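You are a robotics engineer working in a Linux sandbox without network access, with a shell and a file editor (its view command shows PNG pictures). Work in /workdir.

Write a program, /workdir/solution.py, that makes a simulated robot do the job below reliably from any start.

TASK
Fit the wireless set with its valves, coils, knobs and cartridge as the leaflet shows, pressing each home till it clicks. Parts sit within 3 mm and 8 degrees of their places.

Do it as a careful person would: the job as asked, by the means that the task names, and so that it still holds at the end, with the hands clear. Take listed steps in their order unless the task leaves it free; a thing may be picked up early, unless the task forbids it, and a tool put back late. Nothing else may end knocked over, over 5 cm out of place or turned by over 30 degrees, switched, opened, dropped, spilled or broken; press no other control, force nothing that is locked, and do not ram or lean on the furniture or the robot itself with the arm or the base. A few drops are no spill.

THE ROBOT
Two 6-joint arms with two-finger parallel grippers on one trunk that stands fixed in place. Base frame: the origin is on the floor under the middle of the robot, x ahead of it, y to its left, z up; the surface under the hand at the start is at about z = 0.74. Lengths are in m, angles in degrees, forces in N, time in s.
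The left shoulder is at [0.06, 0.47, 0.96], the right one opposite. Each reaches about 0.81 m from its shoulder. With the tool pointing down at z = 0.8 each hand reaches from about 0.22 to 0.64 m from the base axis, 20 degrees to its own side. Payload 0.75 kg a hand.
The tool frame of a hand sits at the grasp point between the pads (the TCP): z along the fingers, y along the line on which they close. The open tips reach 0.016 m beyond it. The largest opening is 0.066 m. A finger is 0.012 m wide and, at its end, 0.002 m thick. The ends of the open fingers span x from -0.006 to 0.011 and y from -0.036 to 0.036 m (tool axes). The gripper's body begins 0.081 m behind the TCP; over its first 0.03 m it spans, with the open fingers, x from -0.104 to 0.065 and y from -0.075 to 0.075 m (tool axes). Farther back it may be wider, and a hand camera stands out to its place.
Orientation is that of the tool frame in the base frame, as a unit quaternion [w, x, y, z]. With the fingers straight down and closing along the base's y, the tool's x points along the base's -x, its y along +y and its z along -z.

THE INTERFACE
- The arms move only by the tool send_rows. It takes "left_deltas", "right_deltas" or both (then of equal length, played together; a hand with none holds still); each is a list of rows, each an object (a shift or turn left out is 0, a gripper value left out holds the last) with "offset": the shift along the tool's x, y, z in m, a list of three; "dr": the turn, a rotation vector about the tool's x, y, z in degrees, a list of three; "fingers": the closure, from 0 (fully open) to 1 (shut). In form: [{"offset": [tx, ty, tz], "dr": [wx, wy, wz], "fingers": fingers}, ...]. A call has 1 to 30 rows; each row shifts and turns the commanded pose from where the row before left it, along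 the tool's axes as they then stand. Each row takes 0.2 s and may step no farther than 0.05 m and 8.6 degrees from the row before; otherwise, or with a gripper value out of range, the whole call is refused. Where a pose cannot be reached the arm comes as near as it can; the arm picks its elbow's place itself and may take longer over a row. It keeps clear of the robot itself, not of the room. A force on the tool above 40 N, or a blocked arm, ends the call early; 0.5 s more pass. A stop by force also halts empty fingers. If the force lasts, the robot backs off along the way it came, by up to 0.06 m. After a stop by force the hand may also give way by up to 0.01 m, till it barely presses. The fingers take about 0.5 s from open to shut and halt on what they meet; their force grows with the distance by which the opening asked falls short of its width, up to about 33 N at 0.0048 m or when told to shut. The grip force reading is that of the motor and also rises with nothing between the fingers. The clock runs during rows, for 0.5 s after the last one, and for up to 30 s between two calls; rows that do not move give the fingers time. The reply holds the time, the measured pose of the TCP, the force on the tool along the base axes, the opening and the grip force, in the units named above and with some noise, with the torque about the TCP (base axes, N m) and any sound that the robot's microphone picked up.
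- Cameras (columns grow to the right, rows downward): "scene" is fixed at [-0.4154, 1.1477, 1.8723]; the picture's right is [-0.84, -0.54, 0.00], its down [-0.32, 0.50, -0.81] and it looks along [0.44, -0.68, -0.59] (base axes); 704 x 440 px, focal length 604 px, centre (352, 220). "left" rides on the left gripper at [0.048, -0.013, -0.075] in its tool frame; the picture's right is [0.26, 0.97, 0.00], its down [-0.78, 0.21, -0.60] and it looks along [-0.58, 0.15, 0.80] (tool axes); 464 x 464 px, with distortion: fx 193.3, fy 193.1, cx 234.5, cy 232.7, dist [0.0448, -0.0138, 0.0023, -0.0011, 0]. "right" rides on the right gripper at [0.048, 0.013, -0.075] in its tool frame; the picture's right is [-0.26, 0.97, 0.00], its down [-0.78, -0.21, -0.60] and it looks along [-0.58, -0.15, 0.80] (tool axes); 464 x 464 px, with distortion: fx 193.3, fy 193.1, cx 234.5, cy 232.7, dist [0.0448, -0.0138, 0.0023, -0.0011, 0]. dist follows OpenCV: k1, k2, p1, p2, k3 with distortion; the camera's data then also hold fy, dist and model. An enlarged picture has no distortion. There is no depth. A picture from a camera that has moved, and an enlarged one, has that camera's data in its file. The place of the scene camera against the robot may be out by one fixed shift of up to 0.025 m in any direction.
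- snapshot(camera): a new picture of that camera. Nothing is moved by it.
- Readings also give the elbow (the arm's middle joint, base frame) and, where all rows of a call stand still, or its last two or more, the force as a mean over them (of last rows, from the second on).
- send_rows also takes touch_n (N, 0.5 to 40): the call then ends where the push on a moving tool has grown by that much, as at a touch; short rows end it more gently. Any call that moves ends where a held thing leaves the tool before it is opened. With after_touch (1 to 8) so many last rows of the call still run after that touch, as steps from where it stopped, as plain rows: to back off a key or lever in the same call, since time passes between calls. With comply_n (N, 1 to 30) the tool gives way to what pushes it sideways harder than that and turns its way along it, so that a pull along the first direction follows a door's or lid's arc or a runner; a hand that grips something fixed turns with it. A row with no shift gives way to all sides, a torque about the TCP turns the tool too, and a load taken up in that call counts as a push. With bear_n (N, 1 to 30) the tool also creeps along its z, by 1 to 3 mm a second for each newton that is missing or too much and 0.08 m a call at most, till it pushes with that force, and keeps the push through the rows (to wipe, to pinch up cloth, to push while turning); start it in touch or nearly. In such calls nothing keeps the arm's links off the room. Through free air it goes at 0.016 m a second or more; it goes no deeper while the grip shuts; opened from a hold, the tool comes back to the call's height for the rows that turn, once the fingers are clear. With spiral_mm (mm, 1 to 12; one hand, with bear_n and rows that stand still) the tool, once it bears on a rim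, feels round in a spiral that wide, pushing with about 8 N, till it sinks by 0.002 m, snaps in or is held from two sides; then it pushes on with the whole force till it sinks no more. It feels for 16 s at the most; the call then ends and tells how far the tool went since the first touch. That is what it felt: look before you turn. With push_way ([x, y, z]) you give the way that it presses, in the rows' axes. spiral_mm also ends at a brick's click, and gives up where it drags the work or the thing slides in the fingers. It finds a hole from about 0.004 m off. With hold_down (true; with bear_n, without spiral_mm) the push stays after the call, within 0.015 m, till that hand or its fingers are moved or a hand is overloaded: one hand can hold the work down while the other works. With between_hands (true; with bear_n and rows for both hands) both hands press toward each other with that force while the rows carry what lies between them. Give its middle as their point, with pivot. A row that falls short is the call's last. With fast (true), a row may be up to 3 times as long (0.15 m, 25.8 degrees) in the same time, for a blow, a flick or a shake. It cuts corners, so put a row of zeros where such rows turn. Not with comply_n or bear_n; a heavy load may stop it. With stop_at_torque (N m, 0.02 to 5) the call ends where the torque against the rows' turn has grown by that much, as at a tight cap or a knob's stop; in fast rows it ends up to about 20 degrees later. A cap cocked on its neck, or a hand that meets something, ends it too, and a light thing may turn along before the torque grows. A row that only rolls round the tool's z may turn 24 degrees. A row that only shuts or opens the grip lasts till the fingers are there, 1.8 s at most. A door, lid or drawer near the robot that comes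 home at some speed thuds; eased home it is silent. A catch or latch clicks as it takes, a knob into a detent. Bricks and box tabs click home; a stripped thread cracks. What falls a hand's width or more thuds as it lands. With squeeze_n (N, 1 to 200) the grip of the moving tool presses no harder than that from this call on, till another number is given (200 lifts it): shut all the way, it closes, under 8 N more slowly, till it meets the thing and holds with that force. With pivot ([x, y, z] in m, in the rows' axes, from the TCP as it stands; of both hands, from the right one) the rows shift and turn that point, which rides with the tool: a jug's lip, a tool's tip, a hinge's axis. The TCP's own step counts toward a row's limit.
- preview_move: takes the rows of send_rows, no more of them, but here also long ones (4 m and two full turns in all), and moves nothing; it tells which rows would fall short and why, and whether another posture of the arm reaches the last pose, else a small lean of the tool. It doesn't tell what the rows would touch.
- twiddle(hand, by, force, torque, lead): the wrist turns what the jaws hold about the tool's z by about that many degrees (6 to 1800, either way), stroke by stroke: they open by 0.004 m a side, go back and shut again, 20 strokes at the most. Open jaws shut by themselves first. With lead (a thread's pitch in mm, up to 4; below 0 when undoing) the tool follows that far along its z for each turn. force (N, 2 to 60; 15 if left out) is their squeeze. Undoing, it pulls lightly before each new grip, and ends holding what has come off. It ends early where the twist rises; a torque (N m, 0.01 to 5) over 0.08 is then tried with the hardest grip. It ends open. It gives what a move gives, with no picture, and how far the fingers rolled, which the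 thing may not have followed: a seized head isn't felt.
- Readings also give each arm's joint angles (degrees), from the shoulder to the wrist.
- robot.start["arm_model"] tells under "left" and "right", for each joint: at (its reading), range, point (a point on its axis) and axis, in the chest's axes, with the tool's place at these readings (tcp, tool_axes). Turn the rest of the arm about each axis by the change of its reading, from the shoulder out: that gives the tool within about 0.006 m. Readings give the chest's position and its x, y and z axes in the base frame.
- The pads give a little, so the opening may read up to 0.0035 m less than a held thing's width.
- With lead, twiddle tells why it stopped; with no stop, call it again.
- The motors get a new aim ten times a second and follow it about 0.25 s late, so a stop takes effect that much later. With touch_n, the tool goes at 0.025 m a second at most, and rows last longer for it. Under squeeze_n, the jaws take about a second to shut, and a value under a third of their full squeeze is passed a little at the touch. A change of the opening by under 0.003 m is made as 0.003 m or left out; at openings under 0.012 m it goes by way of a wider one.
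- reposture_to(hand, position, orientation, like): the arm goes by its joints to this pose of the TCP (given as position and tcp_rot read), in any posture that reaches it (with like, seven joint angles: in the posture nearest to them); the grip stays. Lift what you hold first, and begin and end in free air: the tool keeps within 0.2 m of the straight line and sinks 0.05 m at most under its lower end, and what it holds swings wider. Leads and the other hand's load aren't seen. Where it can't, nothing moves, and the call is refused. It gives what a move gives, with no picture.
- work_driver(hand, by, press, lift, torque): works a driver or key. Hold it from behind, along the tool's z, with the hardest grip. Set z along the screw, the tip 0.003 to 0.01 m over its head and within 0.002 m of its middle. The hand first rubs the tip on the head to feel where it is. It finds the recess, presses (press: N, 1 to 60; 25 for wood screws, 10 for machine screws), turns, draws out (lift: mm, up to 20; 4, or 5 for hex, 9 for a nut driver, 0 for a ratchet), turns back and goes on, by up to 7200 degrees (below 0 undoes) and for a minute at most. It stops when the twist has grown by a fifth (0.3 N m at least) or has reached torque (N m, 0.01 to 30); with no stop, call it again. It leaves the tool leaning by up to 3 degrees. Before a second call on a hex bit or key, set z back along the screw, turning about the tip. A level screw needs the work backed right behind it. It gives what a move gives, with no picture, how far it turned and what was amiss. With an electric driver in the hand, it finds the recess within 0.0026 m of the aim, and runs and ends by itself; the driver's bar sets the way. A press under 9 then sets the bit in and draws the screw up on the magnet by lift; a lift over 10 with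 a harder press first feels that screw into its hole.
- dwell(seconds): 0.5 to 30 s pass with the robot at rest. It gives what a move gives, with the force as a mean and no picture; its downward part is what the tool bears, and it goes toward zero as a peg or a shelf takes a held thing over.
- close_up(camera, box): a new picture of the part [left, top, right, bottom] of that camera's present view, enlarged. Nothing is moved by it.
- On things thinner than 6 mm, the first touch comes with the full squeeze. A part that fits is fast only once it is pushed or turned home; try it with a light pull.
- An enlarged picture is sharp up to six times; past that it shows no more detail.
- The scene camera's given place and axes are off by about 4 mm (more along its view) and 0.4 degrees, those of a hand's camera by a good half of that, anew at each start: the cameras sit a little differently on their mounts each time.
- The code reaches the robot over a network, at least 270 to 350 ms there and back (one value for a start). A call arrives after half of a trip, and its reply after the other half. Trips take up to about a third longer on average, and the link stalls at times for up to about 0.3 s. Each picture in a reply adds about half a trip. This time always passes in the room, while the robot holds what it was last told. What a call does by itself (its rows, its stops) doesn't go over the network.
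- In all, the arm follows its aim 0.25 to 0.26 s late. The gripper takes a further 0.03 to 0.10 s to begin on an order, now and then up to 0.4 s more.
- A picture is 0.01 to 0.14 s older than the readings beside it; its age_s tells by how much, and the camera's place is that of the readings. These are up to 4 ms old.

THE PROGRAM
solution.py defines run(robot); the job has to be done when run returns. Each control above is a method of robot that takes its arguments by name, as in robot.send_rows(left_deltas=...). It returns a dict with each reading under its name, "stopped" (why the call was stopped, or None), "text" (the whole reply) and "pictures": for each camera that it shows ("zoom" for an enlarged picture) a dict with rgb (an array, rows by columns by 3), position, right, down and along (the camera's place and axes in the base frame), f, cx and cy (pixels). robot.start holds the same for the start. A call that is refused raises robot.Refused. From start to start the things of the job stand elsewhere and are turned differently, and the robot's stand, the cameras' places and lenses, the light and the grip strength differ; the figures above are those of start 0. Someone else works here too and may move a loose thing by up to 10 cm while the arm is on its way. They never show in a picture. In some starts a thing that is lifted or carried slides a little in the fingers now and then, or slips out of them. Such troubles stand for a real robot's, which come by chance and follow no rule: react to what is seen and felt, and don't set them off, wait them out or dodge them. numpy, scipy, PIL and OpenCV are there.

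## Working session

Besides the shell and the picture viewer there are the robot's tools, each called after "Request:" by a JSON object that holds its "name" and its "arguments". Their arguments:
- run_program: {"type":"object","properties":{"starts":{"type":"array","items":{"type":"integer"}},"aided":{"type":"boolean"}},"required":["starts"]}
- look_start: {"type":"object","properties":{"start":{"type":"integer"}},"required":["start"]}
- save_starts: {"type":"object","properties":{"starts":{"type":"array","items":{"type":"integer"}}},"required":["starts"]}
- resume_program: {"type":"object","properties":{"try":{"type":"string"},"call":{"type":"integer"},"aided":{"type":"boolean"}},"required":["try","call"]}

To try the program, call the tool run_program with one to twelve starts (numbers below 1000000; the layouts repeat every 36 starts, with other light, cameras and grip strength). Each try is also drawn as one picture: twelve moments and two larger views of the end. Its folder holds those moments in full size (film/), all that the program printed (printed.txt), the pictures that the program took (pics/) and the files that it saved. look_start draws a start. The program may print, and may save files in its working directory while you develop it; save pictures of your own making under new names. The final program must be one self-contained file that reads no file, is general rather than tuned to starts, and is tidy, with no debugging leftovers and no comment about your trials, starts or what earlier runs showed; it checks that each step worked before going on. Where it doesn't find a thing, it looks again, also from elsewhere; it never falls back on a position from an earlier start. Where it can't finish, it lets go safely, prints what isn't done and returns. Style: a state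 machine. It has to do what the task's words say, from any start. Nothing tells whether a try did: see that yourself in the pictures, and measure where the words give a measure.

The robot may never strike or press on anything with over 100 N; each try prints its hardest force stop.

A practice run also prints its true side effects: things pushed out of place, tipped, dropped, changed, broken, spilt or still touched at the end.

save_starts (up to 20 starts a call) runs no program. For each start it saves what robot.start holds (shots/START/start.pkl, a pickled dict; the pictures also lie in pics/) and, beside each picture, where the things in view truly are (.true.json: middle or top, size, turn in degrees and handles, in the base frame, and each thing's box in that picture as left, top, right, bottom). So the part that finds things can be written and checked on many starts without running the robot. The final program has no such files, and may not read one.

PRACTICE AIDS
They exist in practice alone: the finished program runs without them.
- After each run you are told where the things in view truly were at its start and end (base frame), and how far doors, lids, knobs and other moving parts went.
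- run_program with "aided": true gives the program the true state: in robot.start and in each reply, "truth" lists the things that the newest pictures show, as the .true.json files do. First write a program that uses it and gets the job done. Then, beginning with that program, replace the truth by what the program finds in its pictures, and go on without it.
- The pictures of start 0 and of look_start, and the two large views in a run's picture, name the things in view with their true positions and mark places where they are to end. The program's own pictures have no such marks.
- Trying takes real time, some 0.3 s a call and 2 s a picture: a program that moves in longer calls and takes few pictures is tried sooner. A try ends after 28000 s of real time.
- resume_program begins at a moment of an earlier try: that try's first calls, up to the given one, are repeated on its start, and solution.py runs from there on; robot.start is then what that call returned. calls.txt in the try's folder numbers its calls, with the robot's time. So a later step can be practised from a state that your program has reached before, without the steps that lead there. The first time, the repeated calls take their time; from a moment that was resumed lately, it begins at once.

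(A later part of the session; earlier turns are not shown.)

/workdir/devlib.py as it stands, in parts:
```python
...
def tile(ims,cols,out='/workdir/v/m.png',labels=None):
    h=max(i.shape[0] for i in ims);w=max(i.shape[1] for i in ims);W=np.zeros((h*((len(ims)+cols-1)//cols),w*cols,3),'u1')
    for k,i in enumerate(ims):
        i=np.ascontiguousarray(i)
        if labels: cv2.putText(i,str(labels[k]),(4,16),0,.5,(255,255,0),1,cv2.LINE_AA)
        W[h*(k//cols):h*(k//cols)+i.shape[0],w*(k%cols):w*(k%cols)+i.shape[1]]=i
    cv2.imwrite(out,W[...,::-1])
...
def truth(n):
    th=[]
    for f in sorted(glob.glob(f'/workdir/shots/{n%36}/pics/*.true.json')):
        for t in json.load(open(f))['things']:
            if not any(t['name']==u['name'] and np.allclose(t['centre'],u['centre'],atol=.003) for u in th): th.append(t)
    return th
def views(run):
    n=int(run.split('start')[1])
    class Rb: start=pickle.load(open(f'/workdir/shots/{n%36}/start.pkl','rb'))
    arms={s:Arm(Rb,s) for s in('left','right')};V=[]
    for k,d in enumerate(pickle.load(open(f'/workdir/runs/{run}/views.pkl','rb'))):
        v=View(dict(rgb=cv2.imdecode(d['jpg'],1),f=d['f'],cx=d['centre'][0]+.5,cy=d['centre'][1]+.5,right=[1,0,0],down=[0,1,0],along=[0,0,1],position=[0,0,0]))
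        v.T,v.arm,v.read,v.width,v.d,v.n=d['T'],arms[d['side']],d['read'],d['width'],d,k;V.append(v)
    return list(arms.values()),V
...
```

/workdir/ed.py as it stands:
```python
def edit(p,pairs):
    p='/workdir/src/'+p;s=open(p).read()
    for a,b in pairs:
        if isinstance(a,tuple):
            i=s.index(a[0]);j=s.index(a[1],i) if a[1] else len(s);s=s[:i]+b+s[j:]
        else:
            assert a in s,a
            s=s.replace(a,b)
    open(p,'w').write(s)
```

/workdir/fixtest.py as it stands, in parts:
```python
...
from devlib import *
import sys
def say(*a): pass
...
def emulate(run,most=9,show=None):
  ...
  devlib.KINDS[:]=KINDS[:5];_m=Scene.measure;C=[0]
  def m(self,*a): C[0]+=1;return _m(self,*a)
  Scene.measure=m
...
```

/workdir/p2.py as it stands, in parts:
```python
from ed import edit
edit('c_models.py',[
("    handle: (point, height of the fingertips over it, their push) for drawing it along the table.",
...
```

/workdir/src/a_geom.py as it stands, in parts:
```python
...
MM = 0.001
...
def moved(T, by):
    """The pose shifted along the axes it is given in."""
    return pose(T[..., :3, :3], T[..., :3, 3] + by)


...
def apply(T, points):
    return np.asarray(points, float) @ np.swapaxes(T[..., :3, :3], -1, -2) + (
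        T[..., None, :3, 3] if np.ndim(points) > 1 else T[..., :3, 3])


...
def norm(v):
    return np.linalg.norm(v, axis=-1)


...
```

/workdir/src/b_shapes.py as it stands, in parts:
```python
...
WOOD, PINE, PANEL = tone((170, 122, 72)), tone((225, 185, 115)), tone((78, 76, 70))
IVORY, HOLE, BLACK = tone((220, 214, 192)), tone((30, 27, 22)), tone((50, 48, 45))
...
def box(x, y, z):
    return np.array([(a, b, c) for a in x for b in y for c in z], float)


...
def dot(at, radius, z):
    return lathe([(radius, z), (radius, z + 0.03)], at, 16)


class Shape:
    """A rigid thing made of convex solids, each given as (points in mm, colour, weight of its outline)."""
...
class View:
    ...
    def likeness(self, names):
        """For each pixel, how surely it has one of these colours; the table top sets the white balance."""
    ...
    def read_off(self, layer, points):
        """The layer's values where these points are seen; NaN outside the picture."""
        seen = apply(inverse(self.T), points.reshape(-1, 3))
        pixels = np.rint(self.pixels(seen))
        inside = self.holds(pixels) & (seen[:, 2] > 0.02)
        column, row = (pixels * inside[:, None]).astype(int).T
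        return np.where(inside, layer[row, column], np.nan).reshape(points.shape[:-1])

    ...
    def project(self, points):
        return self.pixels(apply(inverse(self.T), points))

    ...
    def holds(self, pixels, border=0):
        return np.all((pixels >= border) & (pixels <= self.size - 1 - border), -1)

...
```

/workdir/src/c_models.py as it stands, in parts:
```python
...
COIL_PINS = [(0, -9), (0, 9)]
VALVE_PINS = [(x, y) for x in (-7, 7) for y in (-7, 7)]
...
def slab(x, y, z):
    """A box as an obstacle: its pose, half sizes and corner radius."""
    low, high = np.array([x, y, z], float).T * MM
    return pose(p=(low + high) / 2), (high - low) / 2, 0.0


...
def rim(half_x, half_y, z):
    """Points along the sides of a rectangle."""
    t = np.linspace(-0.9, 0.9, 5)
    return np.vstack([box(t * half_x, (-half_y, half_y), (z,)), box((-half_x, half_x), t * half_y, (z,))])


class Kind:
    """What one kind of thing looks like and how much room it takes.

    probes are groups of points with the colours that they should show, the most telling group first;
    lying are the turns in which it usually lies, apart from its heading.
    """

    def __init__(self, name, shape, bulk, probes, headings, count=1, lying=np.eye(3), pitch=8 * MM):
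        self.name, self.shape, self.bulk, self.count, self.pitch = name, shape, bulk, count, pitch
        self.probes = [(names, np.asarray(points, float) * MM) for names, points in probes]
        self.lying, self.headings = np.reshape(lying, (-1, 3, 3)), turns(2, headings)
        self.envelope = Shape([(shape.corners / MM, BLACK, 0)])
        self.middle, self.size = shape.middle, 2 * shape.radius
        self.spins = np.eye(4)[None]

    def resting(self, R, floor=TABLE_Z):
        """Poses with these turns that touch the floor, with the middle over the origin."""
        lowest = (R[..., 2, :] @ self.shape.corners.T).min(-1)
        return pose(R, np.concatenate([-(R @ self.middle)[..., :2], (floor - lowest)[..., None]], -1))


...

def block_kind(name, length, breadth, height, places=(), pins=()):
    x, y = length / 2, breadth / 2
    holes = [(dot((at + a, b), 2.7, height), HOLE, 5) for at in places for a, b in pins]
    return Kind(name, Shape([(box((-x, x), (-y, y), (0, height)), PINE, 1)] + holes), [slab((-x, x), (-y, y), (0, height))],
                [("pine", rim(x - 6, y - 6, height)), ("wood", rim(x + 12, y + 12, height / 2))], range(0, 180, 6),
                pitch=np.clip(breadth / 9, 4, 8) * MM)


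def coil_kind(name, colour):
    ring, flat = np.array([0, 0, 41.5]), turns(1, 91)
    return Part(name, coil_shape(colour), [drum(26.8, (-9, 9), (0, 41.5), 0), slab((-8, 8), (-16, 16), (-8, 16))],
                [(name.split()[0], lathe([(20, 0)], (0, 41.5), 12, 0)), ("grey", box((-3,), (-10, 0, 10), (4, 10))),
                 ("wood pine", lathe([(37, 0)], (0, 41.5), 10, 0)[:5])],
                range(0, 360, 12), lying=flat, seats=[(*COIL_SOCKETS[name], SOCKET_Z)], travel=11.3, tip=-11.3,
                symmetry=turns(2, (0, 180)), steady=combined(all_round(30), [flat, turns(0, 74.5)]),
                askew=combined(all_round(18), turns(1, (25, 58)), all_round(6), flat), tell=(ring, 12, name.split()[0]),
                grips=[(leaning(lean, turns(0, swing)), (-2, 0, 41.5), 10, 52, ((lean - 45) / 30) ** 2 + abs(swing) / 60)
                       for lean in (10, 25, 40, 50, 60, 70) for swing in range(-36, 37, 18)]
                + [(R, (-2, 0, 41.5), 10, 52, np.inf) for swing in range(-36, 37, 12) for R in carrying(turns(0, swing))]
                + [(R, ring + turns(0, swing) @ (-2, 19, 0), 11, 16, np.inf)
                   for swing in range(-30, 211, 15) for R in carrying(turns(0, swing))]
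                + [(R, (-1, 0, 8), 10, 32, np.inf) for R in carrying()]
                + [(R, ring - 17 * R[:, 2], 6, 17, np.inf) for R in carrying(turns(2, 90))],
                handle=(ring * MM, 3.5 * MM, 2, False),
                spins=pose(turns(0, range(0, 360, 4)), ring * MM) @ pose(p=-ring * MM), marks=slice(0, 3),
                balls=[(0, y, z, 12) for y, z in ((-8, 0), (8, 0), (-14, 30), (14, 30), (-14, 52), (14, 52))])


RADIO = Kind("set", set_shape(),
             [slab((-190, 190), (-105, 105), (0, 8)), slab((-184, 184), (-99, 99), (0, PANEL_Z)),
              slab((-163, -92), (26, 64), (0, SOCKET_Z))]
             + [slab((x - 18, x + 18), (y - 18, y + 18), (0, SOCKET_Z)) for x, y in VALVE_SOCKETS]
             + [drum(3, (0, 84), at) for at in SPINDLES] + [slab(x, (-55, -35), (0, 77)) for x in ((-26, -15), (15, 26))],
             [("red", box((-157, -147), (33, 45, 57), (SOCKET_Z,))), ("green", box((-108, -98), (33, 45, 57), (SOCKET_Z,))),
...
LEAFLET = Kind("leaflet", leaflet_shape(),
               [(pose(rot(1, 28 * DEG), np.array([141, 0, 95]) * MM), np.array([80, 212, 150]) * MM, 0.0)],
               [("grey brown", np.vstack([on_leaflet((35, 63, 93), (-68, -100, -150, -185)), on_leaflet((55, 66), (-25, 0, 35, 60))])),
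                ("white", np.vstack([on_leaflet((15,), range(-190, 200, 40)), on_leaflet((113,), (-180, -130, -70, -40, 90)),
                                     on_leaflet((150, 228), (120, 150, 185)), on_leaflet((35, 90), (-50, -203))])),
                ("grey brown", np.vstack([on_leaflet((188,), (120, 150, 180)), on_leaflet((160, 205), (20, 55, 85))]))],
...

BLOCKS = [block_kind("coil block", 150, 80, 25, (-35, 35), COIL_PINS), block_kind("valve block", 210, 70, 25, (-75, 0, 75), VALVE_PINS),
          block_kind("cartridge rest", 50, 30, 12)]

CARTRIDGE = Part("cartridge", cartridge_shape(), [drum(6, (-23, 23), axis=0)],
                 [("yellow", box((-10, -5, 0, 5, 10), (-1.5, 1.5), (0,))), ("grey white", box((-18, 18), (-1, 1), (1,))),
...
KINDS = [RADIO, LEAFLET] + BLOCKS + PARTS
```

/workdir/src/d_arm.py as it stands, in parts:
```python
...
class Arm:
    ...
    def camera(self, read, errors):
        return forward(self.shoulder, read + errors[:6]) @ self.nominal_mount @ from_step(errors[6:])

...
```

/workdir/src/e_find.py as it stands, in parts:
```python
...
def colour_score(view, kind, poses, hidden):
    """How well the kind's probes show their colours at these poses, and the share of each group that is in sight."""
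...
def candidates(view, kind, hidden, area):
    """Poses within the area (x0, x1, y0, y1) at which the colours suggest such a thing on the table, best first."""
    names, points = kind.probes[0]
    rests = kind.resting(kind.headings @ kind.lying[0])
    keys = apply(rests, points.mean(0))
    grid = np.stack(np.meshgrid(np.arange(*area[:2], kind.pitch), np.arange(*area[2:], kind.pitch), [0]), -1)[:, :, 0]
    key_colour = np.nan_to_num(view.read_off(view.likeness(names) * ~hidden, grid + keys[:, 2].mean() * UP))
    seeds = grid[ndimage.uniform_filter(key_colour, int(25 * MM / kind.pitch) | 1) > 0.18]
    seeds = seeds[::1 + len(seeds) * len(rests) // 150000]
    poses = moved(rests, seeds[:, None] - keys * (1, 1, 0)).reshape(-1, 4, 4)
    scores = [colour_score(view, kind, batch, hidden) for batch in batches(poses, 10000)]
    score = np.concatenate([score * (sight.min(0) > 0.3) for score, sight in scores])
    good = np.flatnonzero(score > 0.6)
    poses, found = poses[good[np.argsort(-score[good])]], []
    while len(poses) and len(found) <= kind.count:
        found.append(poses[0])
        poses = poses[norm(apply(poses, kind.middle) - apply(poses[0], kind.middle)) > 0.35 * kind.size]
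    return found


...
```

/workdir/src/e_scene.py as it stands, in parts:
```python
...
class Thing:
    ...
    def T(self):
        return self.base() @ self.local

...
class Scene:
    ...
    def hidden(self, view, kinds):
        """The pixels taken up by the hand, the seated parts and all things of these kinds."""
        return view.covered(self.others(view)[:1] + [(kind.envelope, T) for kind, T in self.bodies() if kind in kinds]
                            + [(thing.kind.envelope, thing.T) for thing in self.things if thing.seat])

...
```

```bash
cd /workdir && python3 -c "
from devlib import *
arms,V=views('040_start27');print([(v.n,round(v.f),v.size[0]) for v in V[:12]], V[0].centre)"; sed -i 's/v.f<195/v.f<200/' fixtest.py; time python3 fixtest.py 038 039 040
```

```text
[(0, 195, np.int64(464)), (1, 459, np.int64(464)), (2, 257, np.int64(464)), (3, 268, np.int64(464)), (4, 688, np.int64(464)), (5, 715, np.int64(464)), (6, 554, np.int64(464)), (7, 529, np.int64(464)), (8, 1156, np.int64(464)), (9, 1153, np.int64(464)), (10, 1146, np.int64(464)), (11, 1168, np.int64(464))] [232.8 235. ]
038_start2    lea:(80 -8)/0.74           coi:26/0.54                val:(53 -48)/0.73          car:--                     20
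038_start4    lea:21/0.82                coi:19/0.88                val:12/0.93                car:10/0.73                25
038_start5    lea:(75 -12)/0.82          coi:4/0.90                 val:4/1.00                 car:3/0.66                 19
038_start9    lea:(76 -13)/0.87          coi:7/0.73                 val:13/0.59                car:12/0.63                23
038_start10   lea:13/0.85                coi:--                     val:7/0.97                 car:611/0.47,6/0.67        26
038_start15   lea:(81 -1)/0.84           coi:3/0.70                 val:8/0.53                 car:5/0.71                 13
039_start14   lea:3/0.87                 coi:2/1.00                 val:4/0.86                 car:5/0.82                 20
039_start16   lea:(75 -10)/0.66          coi:5/0.83                 val:2/0.96                 car:--                     15
039_start18   lea:10/0.86                coi:8/1.00                 val:6/1.00                 car:6/0.78                 18
039_start19   lea:13/0.83                coi:9/0.52                 val:9/0.94                 car:9/0.64                 12
039_start20   lea:5/0.85                 coi:3/0.62                 val:2/1.00                 car:2/0.81                 20
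039_start21   lea:(82 -0)/0.81           coi:11/0.71                val:(54 -44)/0.97          car:4/0.82                 18
039_start22   lea:(76 -8)/0.79           coi:7/0.86                 val:(57 -40)/0.95          car:10/0.67                14
039_start23   lea:23/0.92                coi:38/0.48                val:14/0.89                car:11/0.47                18
040_start25   lea:(76 -17)/0.91          coi:9/0.80                 val:6/0.91                 car:2/0.47                 23
040_start26   lea:(75 -10)/0.79          coi:--                     val:(55 -49)/0.66          car:7/0.71                 27
040_start27   lea:10/0.80                coi:5/0.87                 val:9/1.00                 car:8/0.70                 15
040_start28   lea:10/0.89                coi:12/0.82                val:5/0.94                 car:--                     23
040_start29   lea:(80 -8)/0.88           coi:5/0.68                 val:--                     car:--                     12
040_start30   lea:5/0.86                 coi:5/0.94                 val:2/0.92                 car:1/0.79                 20
040_start31   lea:4/0.78                 coi:2/0.81                 val:7/0.98                 car:5/0.82                 19
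040_start32   lea:(76 -8)/0.87           coi:14/0.49                val:10/0.96                car:10/0.66                19
040_start33   lea:12/0.80                coi:10/0.92                val:9/0.96                 car:--                     9
040_start34   lea:(80 -5)/0.80           coi:4/0.70                 val:6/0.58                 car:4/0.46                 24
real	1m59.662s
user	3m38.787s
sys	0m1.400s
```

```bash
cd /workdir && cat > fix2.py <<'E'
from fixtest import *
devlib.KINDS[:]=KINDS[:5];ims=[];L=[]
KN={k.name:k for k in KINDS}
for a in sys.argv[1:]:
    run,name=a.split(':');K=KN[{'r':'cartridge rest','c':'coil block','v':'valve block'}[name]];sc,W=emulate(run);t=[t for t in truth(int(run.split('start')[1])) if t['name']==K.name]
    p=np.array(t[0]['centre']) if t else np.array([.55,-.48,.75]);print(a,p,t and t[0].get('turn',t[0].keys()))
    for v in W:
        v.arm.look=None
        v.T=v.arm.camera(v.read,v.arm.errors);px=v.project(p[None])[0]
        if not v.holds(px,5): continue
        hid=sc.hidden(v,[RADIO,LEAFLET]+BLOCKS[:2]*(name=='r'))
        P=moved(K.resting(K.headings),box(*[np.arange(-16,17,4)*MM]*2,(0,))[:,None]+p*(1,1,0)).reshape(-1,4,4);s,si=colour_score(v,K,P,hid);b=s.argmax()
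        print('  view',v.n,'d %.2f'%norm(p-v.T[:3,3]),'best %.2f'%s[b],si[:,b],[round(float(np.nanmean(v.read_off(v.likeness(n),apply(P[b],q)))),2) for n,q in K.probes],'cands',[int(norm((apply(c,K.middle)-p)[:2])/MM) for c in candidates(v,K,hid,sc.bounds)])
        if si[:,b].min()>.3:
            h=int(v.f*K.size/norm(p-v.T[:3,3]));c=np.dstack([v.likeness('pine'),v.likeness('wood')*.5,hid*.5]);ims+=[cv2.resize(cv2.getRectSubPix(i,(2*h,2*h),tuple(px)),(200,200)) for i in(v.rgb,(c*255).astype('u1'))];L+=[run[9:]+':%d'%v.n,'']
tile(ims,8,labels=L)
E
python3 fix2.py 038_start10:c 040_start26:c 040_start29:v 040_start29:r 038_start2:r 039_start16:r 040_start28:r 040_start33:r 2>&1 | grep -v Warn
```

```text
038_start10:c [0.415 0.246 0.752] dict_keys(['name', 'centre', 'size', 'yaw', 'tilt', 'foot_top_z', 'box'])
  view 0 d 0.43 best 0.70 [0.75 0.75] [0.55, 0.69] cands [6]
  view 15 d 0.39 best 0.74 [1.   0.95] [0.65, 0.81] cands [6]
  view 22 d 0.51 best 0.67 [0.5  0.55] [0.83, 0.81] cands [6, 55]
040_start26:c [0.564 0.222 0.752] dict_keys(['name', 'centre', 'size', 'yaw', 'tilt', 'foot_top_z', 'box'])
  view 0 d 0.50 best 0.77 [0.85 0.75] [0.83, 0.67] cands [8, 61]
  view 1 d 0.41 best 0.85 [1. 1.] [0.84, 0.85] cands [14, 76]
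  view 12 d 0.39 best 0.81 [1. 1.] [0.85, 0.77] cands [8, 76]
  view 20 d 0.47 best 0.64 [0.45 0.5 ] [0.42, 0.37] cands [8]
  view 25 d 0.56 best 0.51 [0.   0.05] [0.0, 0.17] cands []
  view 30 d 0.56 best 0.70 [1.   0.55] [0.76, 0.63] cands [8, 68]
040_start29:v [ 0.55 -0.48  0.75] []
  view 21 d 0.60 best 0.57 [0.   0.35] [0.03, 0.34] cands []
  view 33 d 0.39 best 0.48 [1. 1.] [0.38, 0.6] cands [87]
  view 44 d 0.46 best 0.46 [0.75 0.75] [0.23, 0.47] cands []
  view 49 d 0.31 best 0.56 [0.   0.35] [0.0, 0.57] cands []
040_start29:r [ 0.43  -0.446  0.746] dict_keys(['name', 'centre', 'size', 'yaw', 'tilt', 'foot_top_z'])
  view 21 d 0.53 best 0.49 [0.35 0.5 ] [0.06, 0.67] cands []
  view 33 d 0.37 best 0.81 [1. 1.] [0.71, 0.92] cands [6, 232]
  view 44 d 0.40 best 0.55 [1. 1.] [0.33, 0.91] cands [229, 227]
  view 49 d 0.24 best 0.57 [0.   0.45] [0.0, 0.46] cands []
038_start2:r [ 0.431 -0.446  0.746] dict_keys(['name', 'centre', 'size', 'yaw', 'tilt', 'foot_top_z'])
  view 4 d 0.53 best 0.57 [0.  0.4] [0.01, 0.38] cands []
  view 24 d 0.37 best 0.62 [1. 1.] [0.47, 0.81] cands [6]
  view 38 d 0.40 best 0.52 [1. 1.] [0.34, 0.79] cands []
  view 49 d 0.24 best 0.58 [0.  0.4] [0.0, 0.37] cands []
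039_start16:r [ 0.38  -0.346  0.746] dict_keys(['name', 'centre', 'size', 'yaw', 'tilt', 'foot_top_z'])
  view 35 d 0.46 best 0.62 [1.   0.65] [0.49, 0.6] cands [3]
  view 62 d 0.38 best 0.87 [1. 1.] [0.82, 0.92] cands [7, 15]
040_start28:r [ 0.38  -0.446  0.746] dict_keys(['name', 'centre', 'size', 'yaw', 'tilt', 'foot_top_z'])
  view 24 d 0.51 best 0.30 [1. 1.] [0.13, 0.69] cands []
  view 39 d 0.37 best 0.69 [0.65 0.6 ] [0.72, 0.89] cands [6]
  view 52 d 0.38 best 0.59 [1. 1.] [0.47, 0.73] cands []
040_start33:r [ 0.38  -0.346  0.746] dict_keys(['name', 'centre', 'size', 'yaw', 'tilt', 'foot_top_z'])
  view 26 d 0.45 best 0.40 [1. 1.] [0.28, 0.59] cands []
  view 55 d 0.37 best 0.60 [1. 1.] [0.62, 0.57] cands []
```

View /workdir/v/m.png

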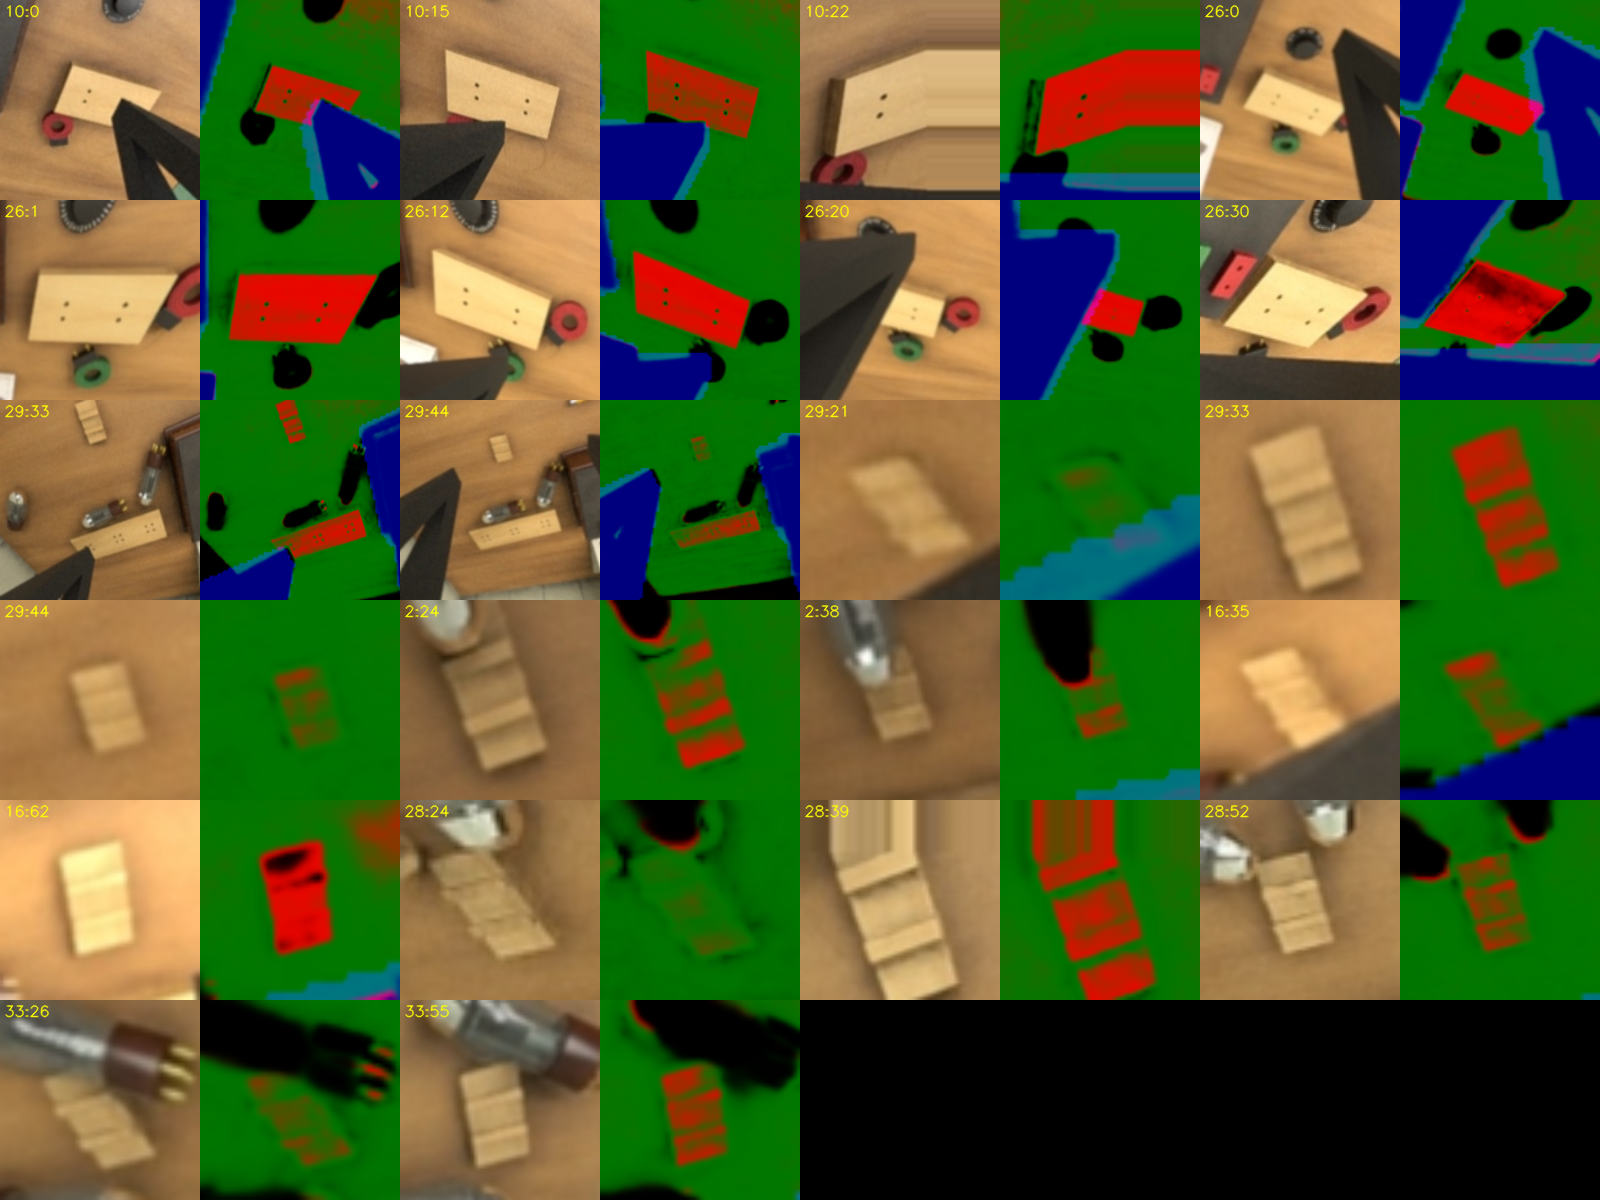

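```bash
cd /workdir && python3 - <<'E'
from ed import edit
edit('c_models.py',[
(("def block_kind(","def coil_kind"),'''def block_kind(name, length, breadth, height, face, places=(), pins=()):
    """A wooden holder; face is the height of its broad top."""
    x, y = length / 2, breadth / 2
    solids = [(box((-x, x), (-y, y), (0, face)), WOOD, 0), (box((-x, x), (-y, y), (face, face + 0.03)), PINE, 1)]
    holes = [(dot((at + a, b), 2.7, face + 0.03), HOLE, 3) for at in places for a, b in pins]
    return Kind(name, Shape(solids + holes), [slab((-x, x), (-y, y), (0, height))],
                [("pine", rim(x - 6, y - 6, face)), ("wood", rim(x + 10, y + 10, face))], range(0, 180, 6),
                pitch=np.clip(breadth / 9, 4, 8) * MM, least=0.45)


'''),
(("BLOCKS = [","CARTRIDGE = Part"),'''BLOCKS = [block_kind("coil block", 150, 80, 25, 25, (-35, 35), COIL_PINS),
          block_kind("valve block", 210, 70, 25, 25, (-75, 0, 75), VALVE_PINS), block_kind("cartridge rest", 50, 30, 12, 7)]

'''),
("count=1, lying=np.eye(3), pitch=8 * MM):\n        self.name, self.shape, self.bulk, self.count, self.pitch = name, shape, bulk, count, pitch",
 "count=1, lying=np.eye(3), pitch=8 * MM, least=0.6):\n        self.name, self.shape, self.bulk, self.count, self.pitch, self.least = name, shape, bulk, count, pitch, least"),
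("""the most telling group first;
    lying""","""the most telling group first;
    least is the score that they have to reach; lying"""),
])
edit('e_find.py',[("score > 0.6)","score > kind.least)")])
E
sed -i 's/  def m(self,\*a): C\[0\]+=1;return _m(self,\*a)/  def m(self,*a):\n    C[0]+=1;v,f=_m(self,*a)\n    if os.environ.get("V"): print("   ",v.n,a[1].name,(apply(f.T,a[1].middle)\/MM).round(),"%.2f %d"%(f.support,f.count))\n    return v,f/; s/^import sys/import sys,os/' fixtest.py; python3 fixtest.py 038 039 040
```

```text
038_start2    lea:(80 -8)/0.74           coi:24/0.75                val:(53 -48)/0.84          car:--                     40
038_start4    lea:21/0.82                coi:19/1.00                val:12/0.99                car:10/0.91                44
038_start5    lea:(75 -12)/0.82          coi:5/0.91                 val:4/1.00                 car:2/0.78                 42
038_start9    lea:(76 -13)/0.87          coi:7/0.93,613/0.70        val:--                     car:11/0.55                44
038_start10   lea:13/0.85                coi:8/0.71                 val:7/0.98                 car:6/0.77                 40
038_start15   lea:(81 -1)/0.84           coi:5/0.89,651/0.98        val:--                     car:5/0.77                 36
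039_start14   lea:3/0.87                 coi:2/0.89,656/1.00        val:5/1.00                 car:5/0.69                 40
039_start16   lea:(75 -10)/0.66          coi:4/0.98                 val:2/0.95                 car:1/0.47                 41
039_start18   lea:10/0.86                coi:8/0.70                 val:6/1.00                 car:6/0.82                 33
039_start19   lea:13/0.83                coi:9/0.69                 val:9/1.00                 car:8/0.80                 37
039_start20   lea:5/0.85                 coi:4/0.88                 val:2/1.00                 car:2/0.87                 42
039_start21   lea:(82 -0)/0.81           coi:10/0.94                val:(54 -44)/1.00          car:5/0.98                 44
039_start22   lea:(76 -8)/0.79           coi:7/1.00                 val:(57 -40)/0.99          car:9/0.81                 42
039_start23   lea:23/0.92                coi:40/0.92,656/1.00       val:13/1.00                car:12/0.79                49
040_start25   lea:(76 -17)/0.91          coi:9/0.75                 val:5/1.00                 car:3/0.87                 49
040_start26   lea:(75 -10)/0.79          coi:11/0.67                val:(55 -49)/1.00          car:7/0.62                 42
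040_start27   lea:10/0.80                coi:5/0.85                 val:8/1.00                 car:8/0.88                 39
040_start28   lea:10/0.89                coi:76/0.93,618/1.00       val:--                     car:4/0.85                 49
040_start29   lea:(80 -8)/0.88           coi:5/0.93,605/0.57        val:--                     car:--                     44
040_start30   lea:5/0.86                 coi:5/0.99                 val:3/1.00                 car:2/0.88                 46
040_start31   lea:4/0.78                 coi:2/1.00                 val:7/0.99                 car:5/0.93                 40
040_start32   lea:(76 -8)/0.87           coi:8/0.68                 val:10/1.00                car:8/0.72                 41
040_start33   lea:12/0.80                coi:10/1.00                val:9/1.00                 car:8/0.81                 43
040_start34   lea:(80 -5)/0.80           coi:5/0.99                 val:8/0.75                 car:--                     44
```

```bash
cd /workdir; wc -l src/*.py; cat build.sh
```

```text
   133 src/a_geom.py
   297 src/b_shapes.py
   274 src/c_models.py
   269 src/d_arm.py
    54 src/dev0.py
    20 src/dev1.py
    17 src/e1.py
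    30 src/e10.py
    10 src/e11.py
    21 src/e12.py
    19 src/e13.py
    23 src/e14.py
    37 src/e2.py
    10 src/e3.py
    27 src/e4.py
    16 src/e5.py
    28 src/e6.py
    11 src/e7.py
    14 src/e8.py
    18 src/e9.py
   104 src/e_find.py
   250 src/e_scene.py
   316 src/f_plan.py
   449 src/g_job.py
    27 src/kin.py
    25 src/x1.py
    25 src/x2.py
    21 src/x3.py
    59 src/zdev.py
  2604 total
#!/bin/bash
# build.sh [final]
cd /workdir; cat src/[a-h]_*.py > solution.py; [ "$1" = final ] || cat src/zdev.py >> solution.py; python3 -c "import ast;ast.parse(open('solution.py').read())"
```

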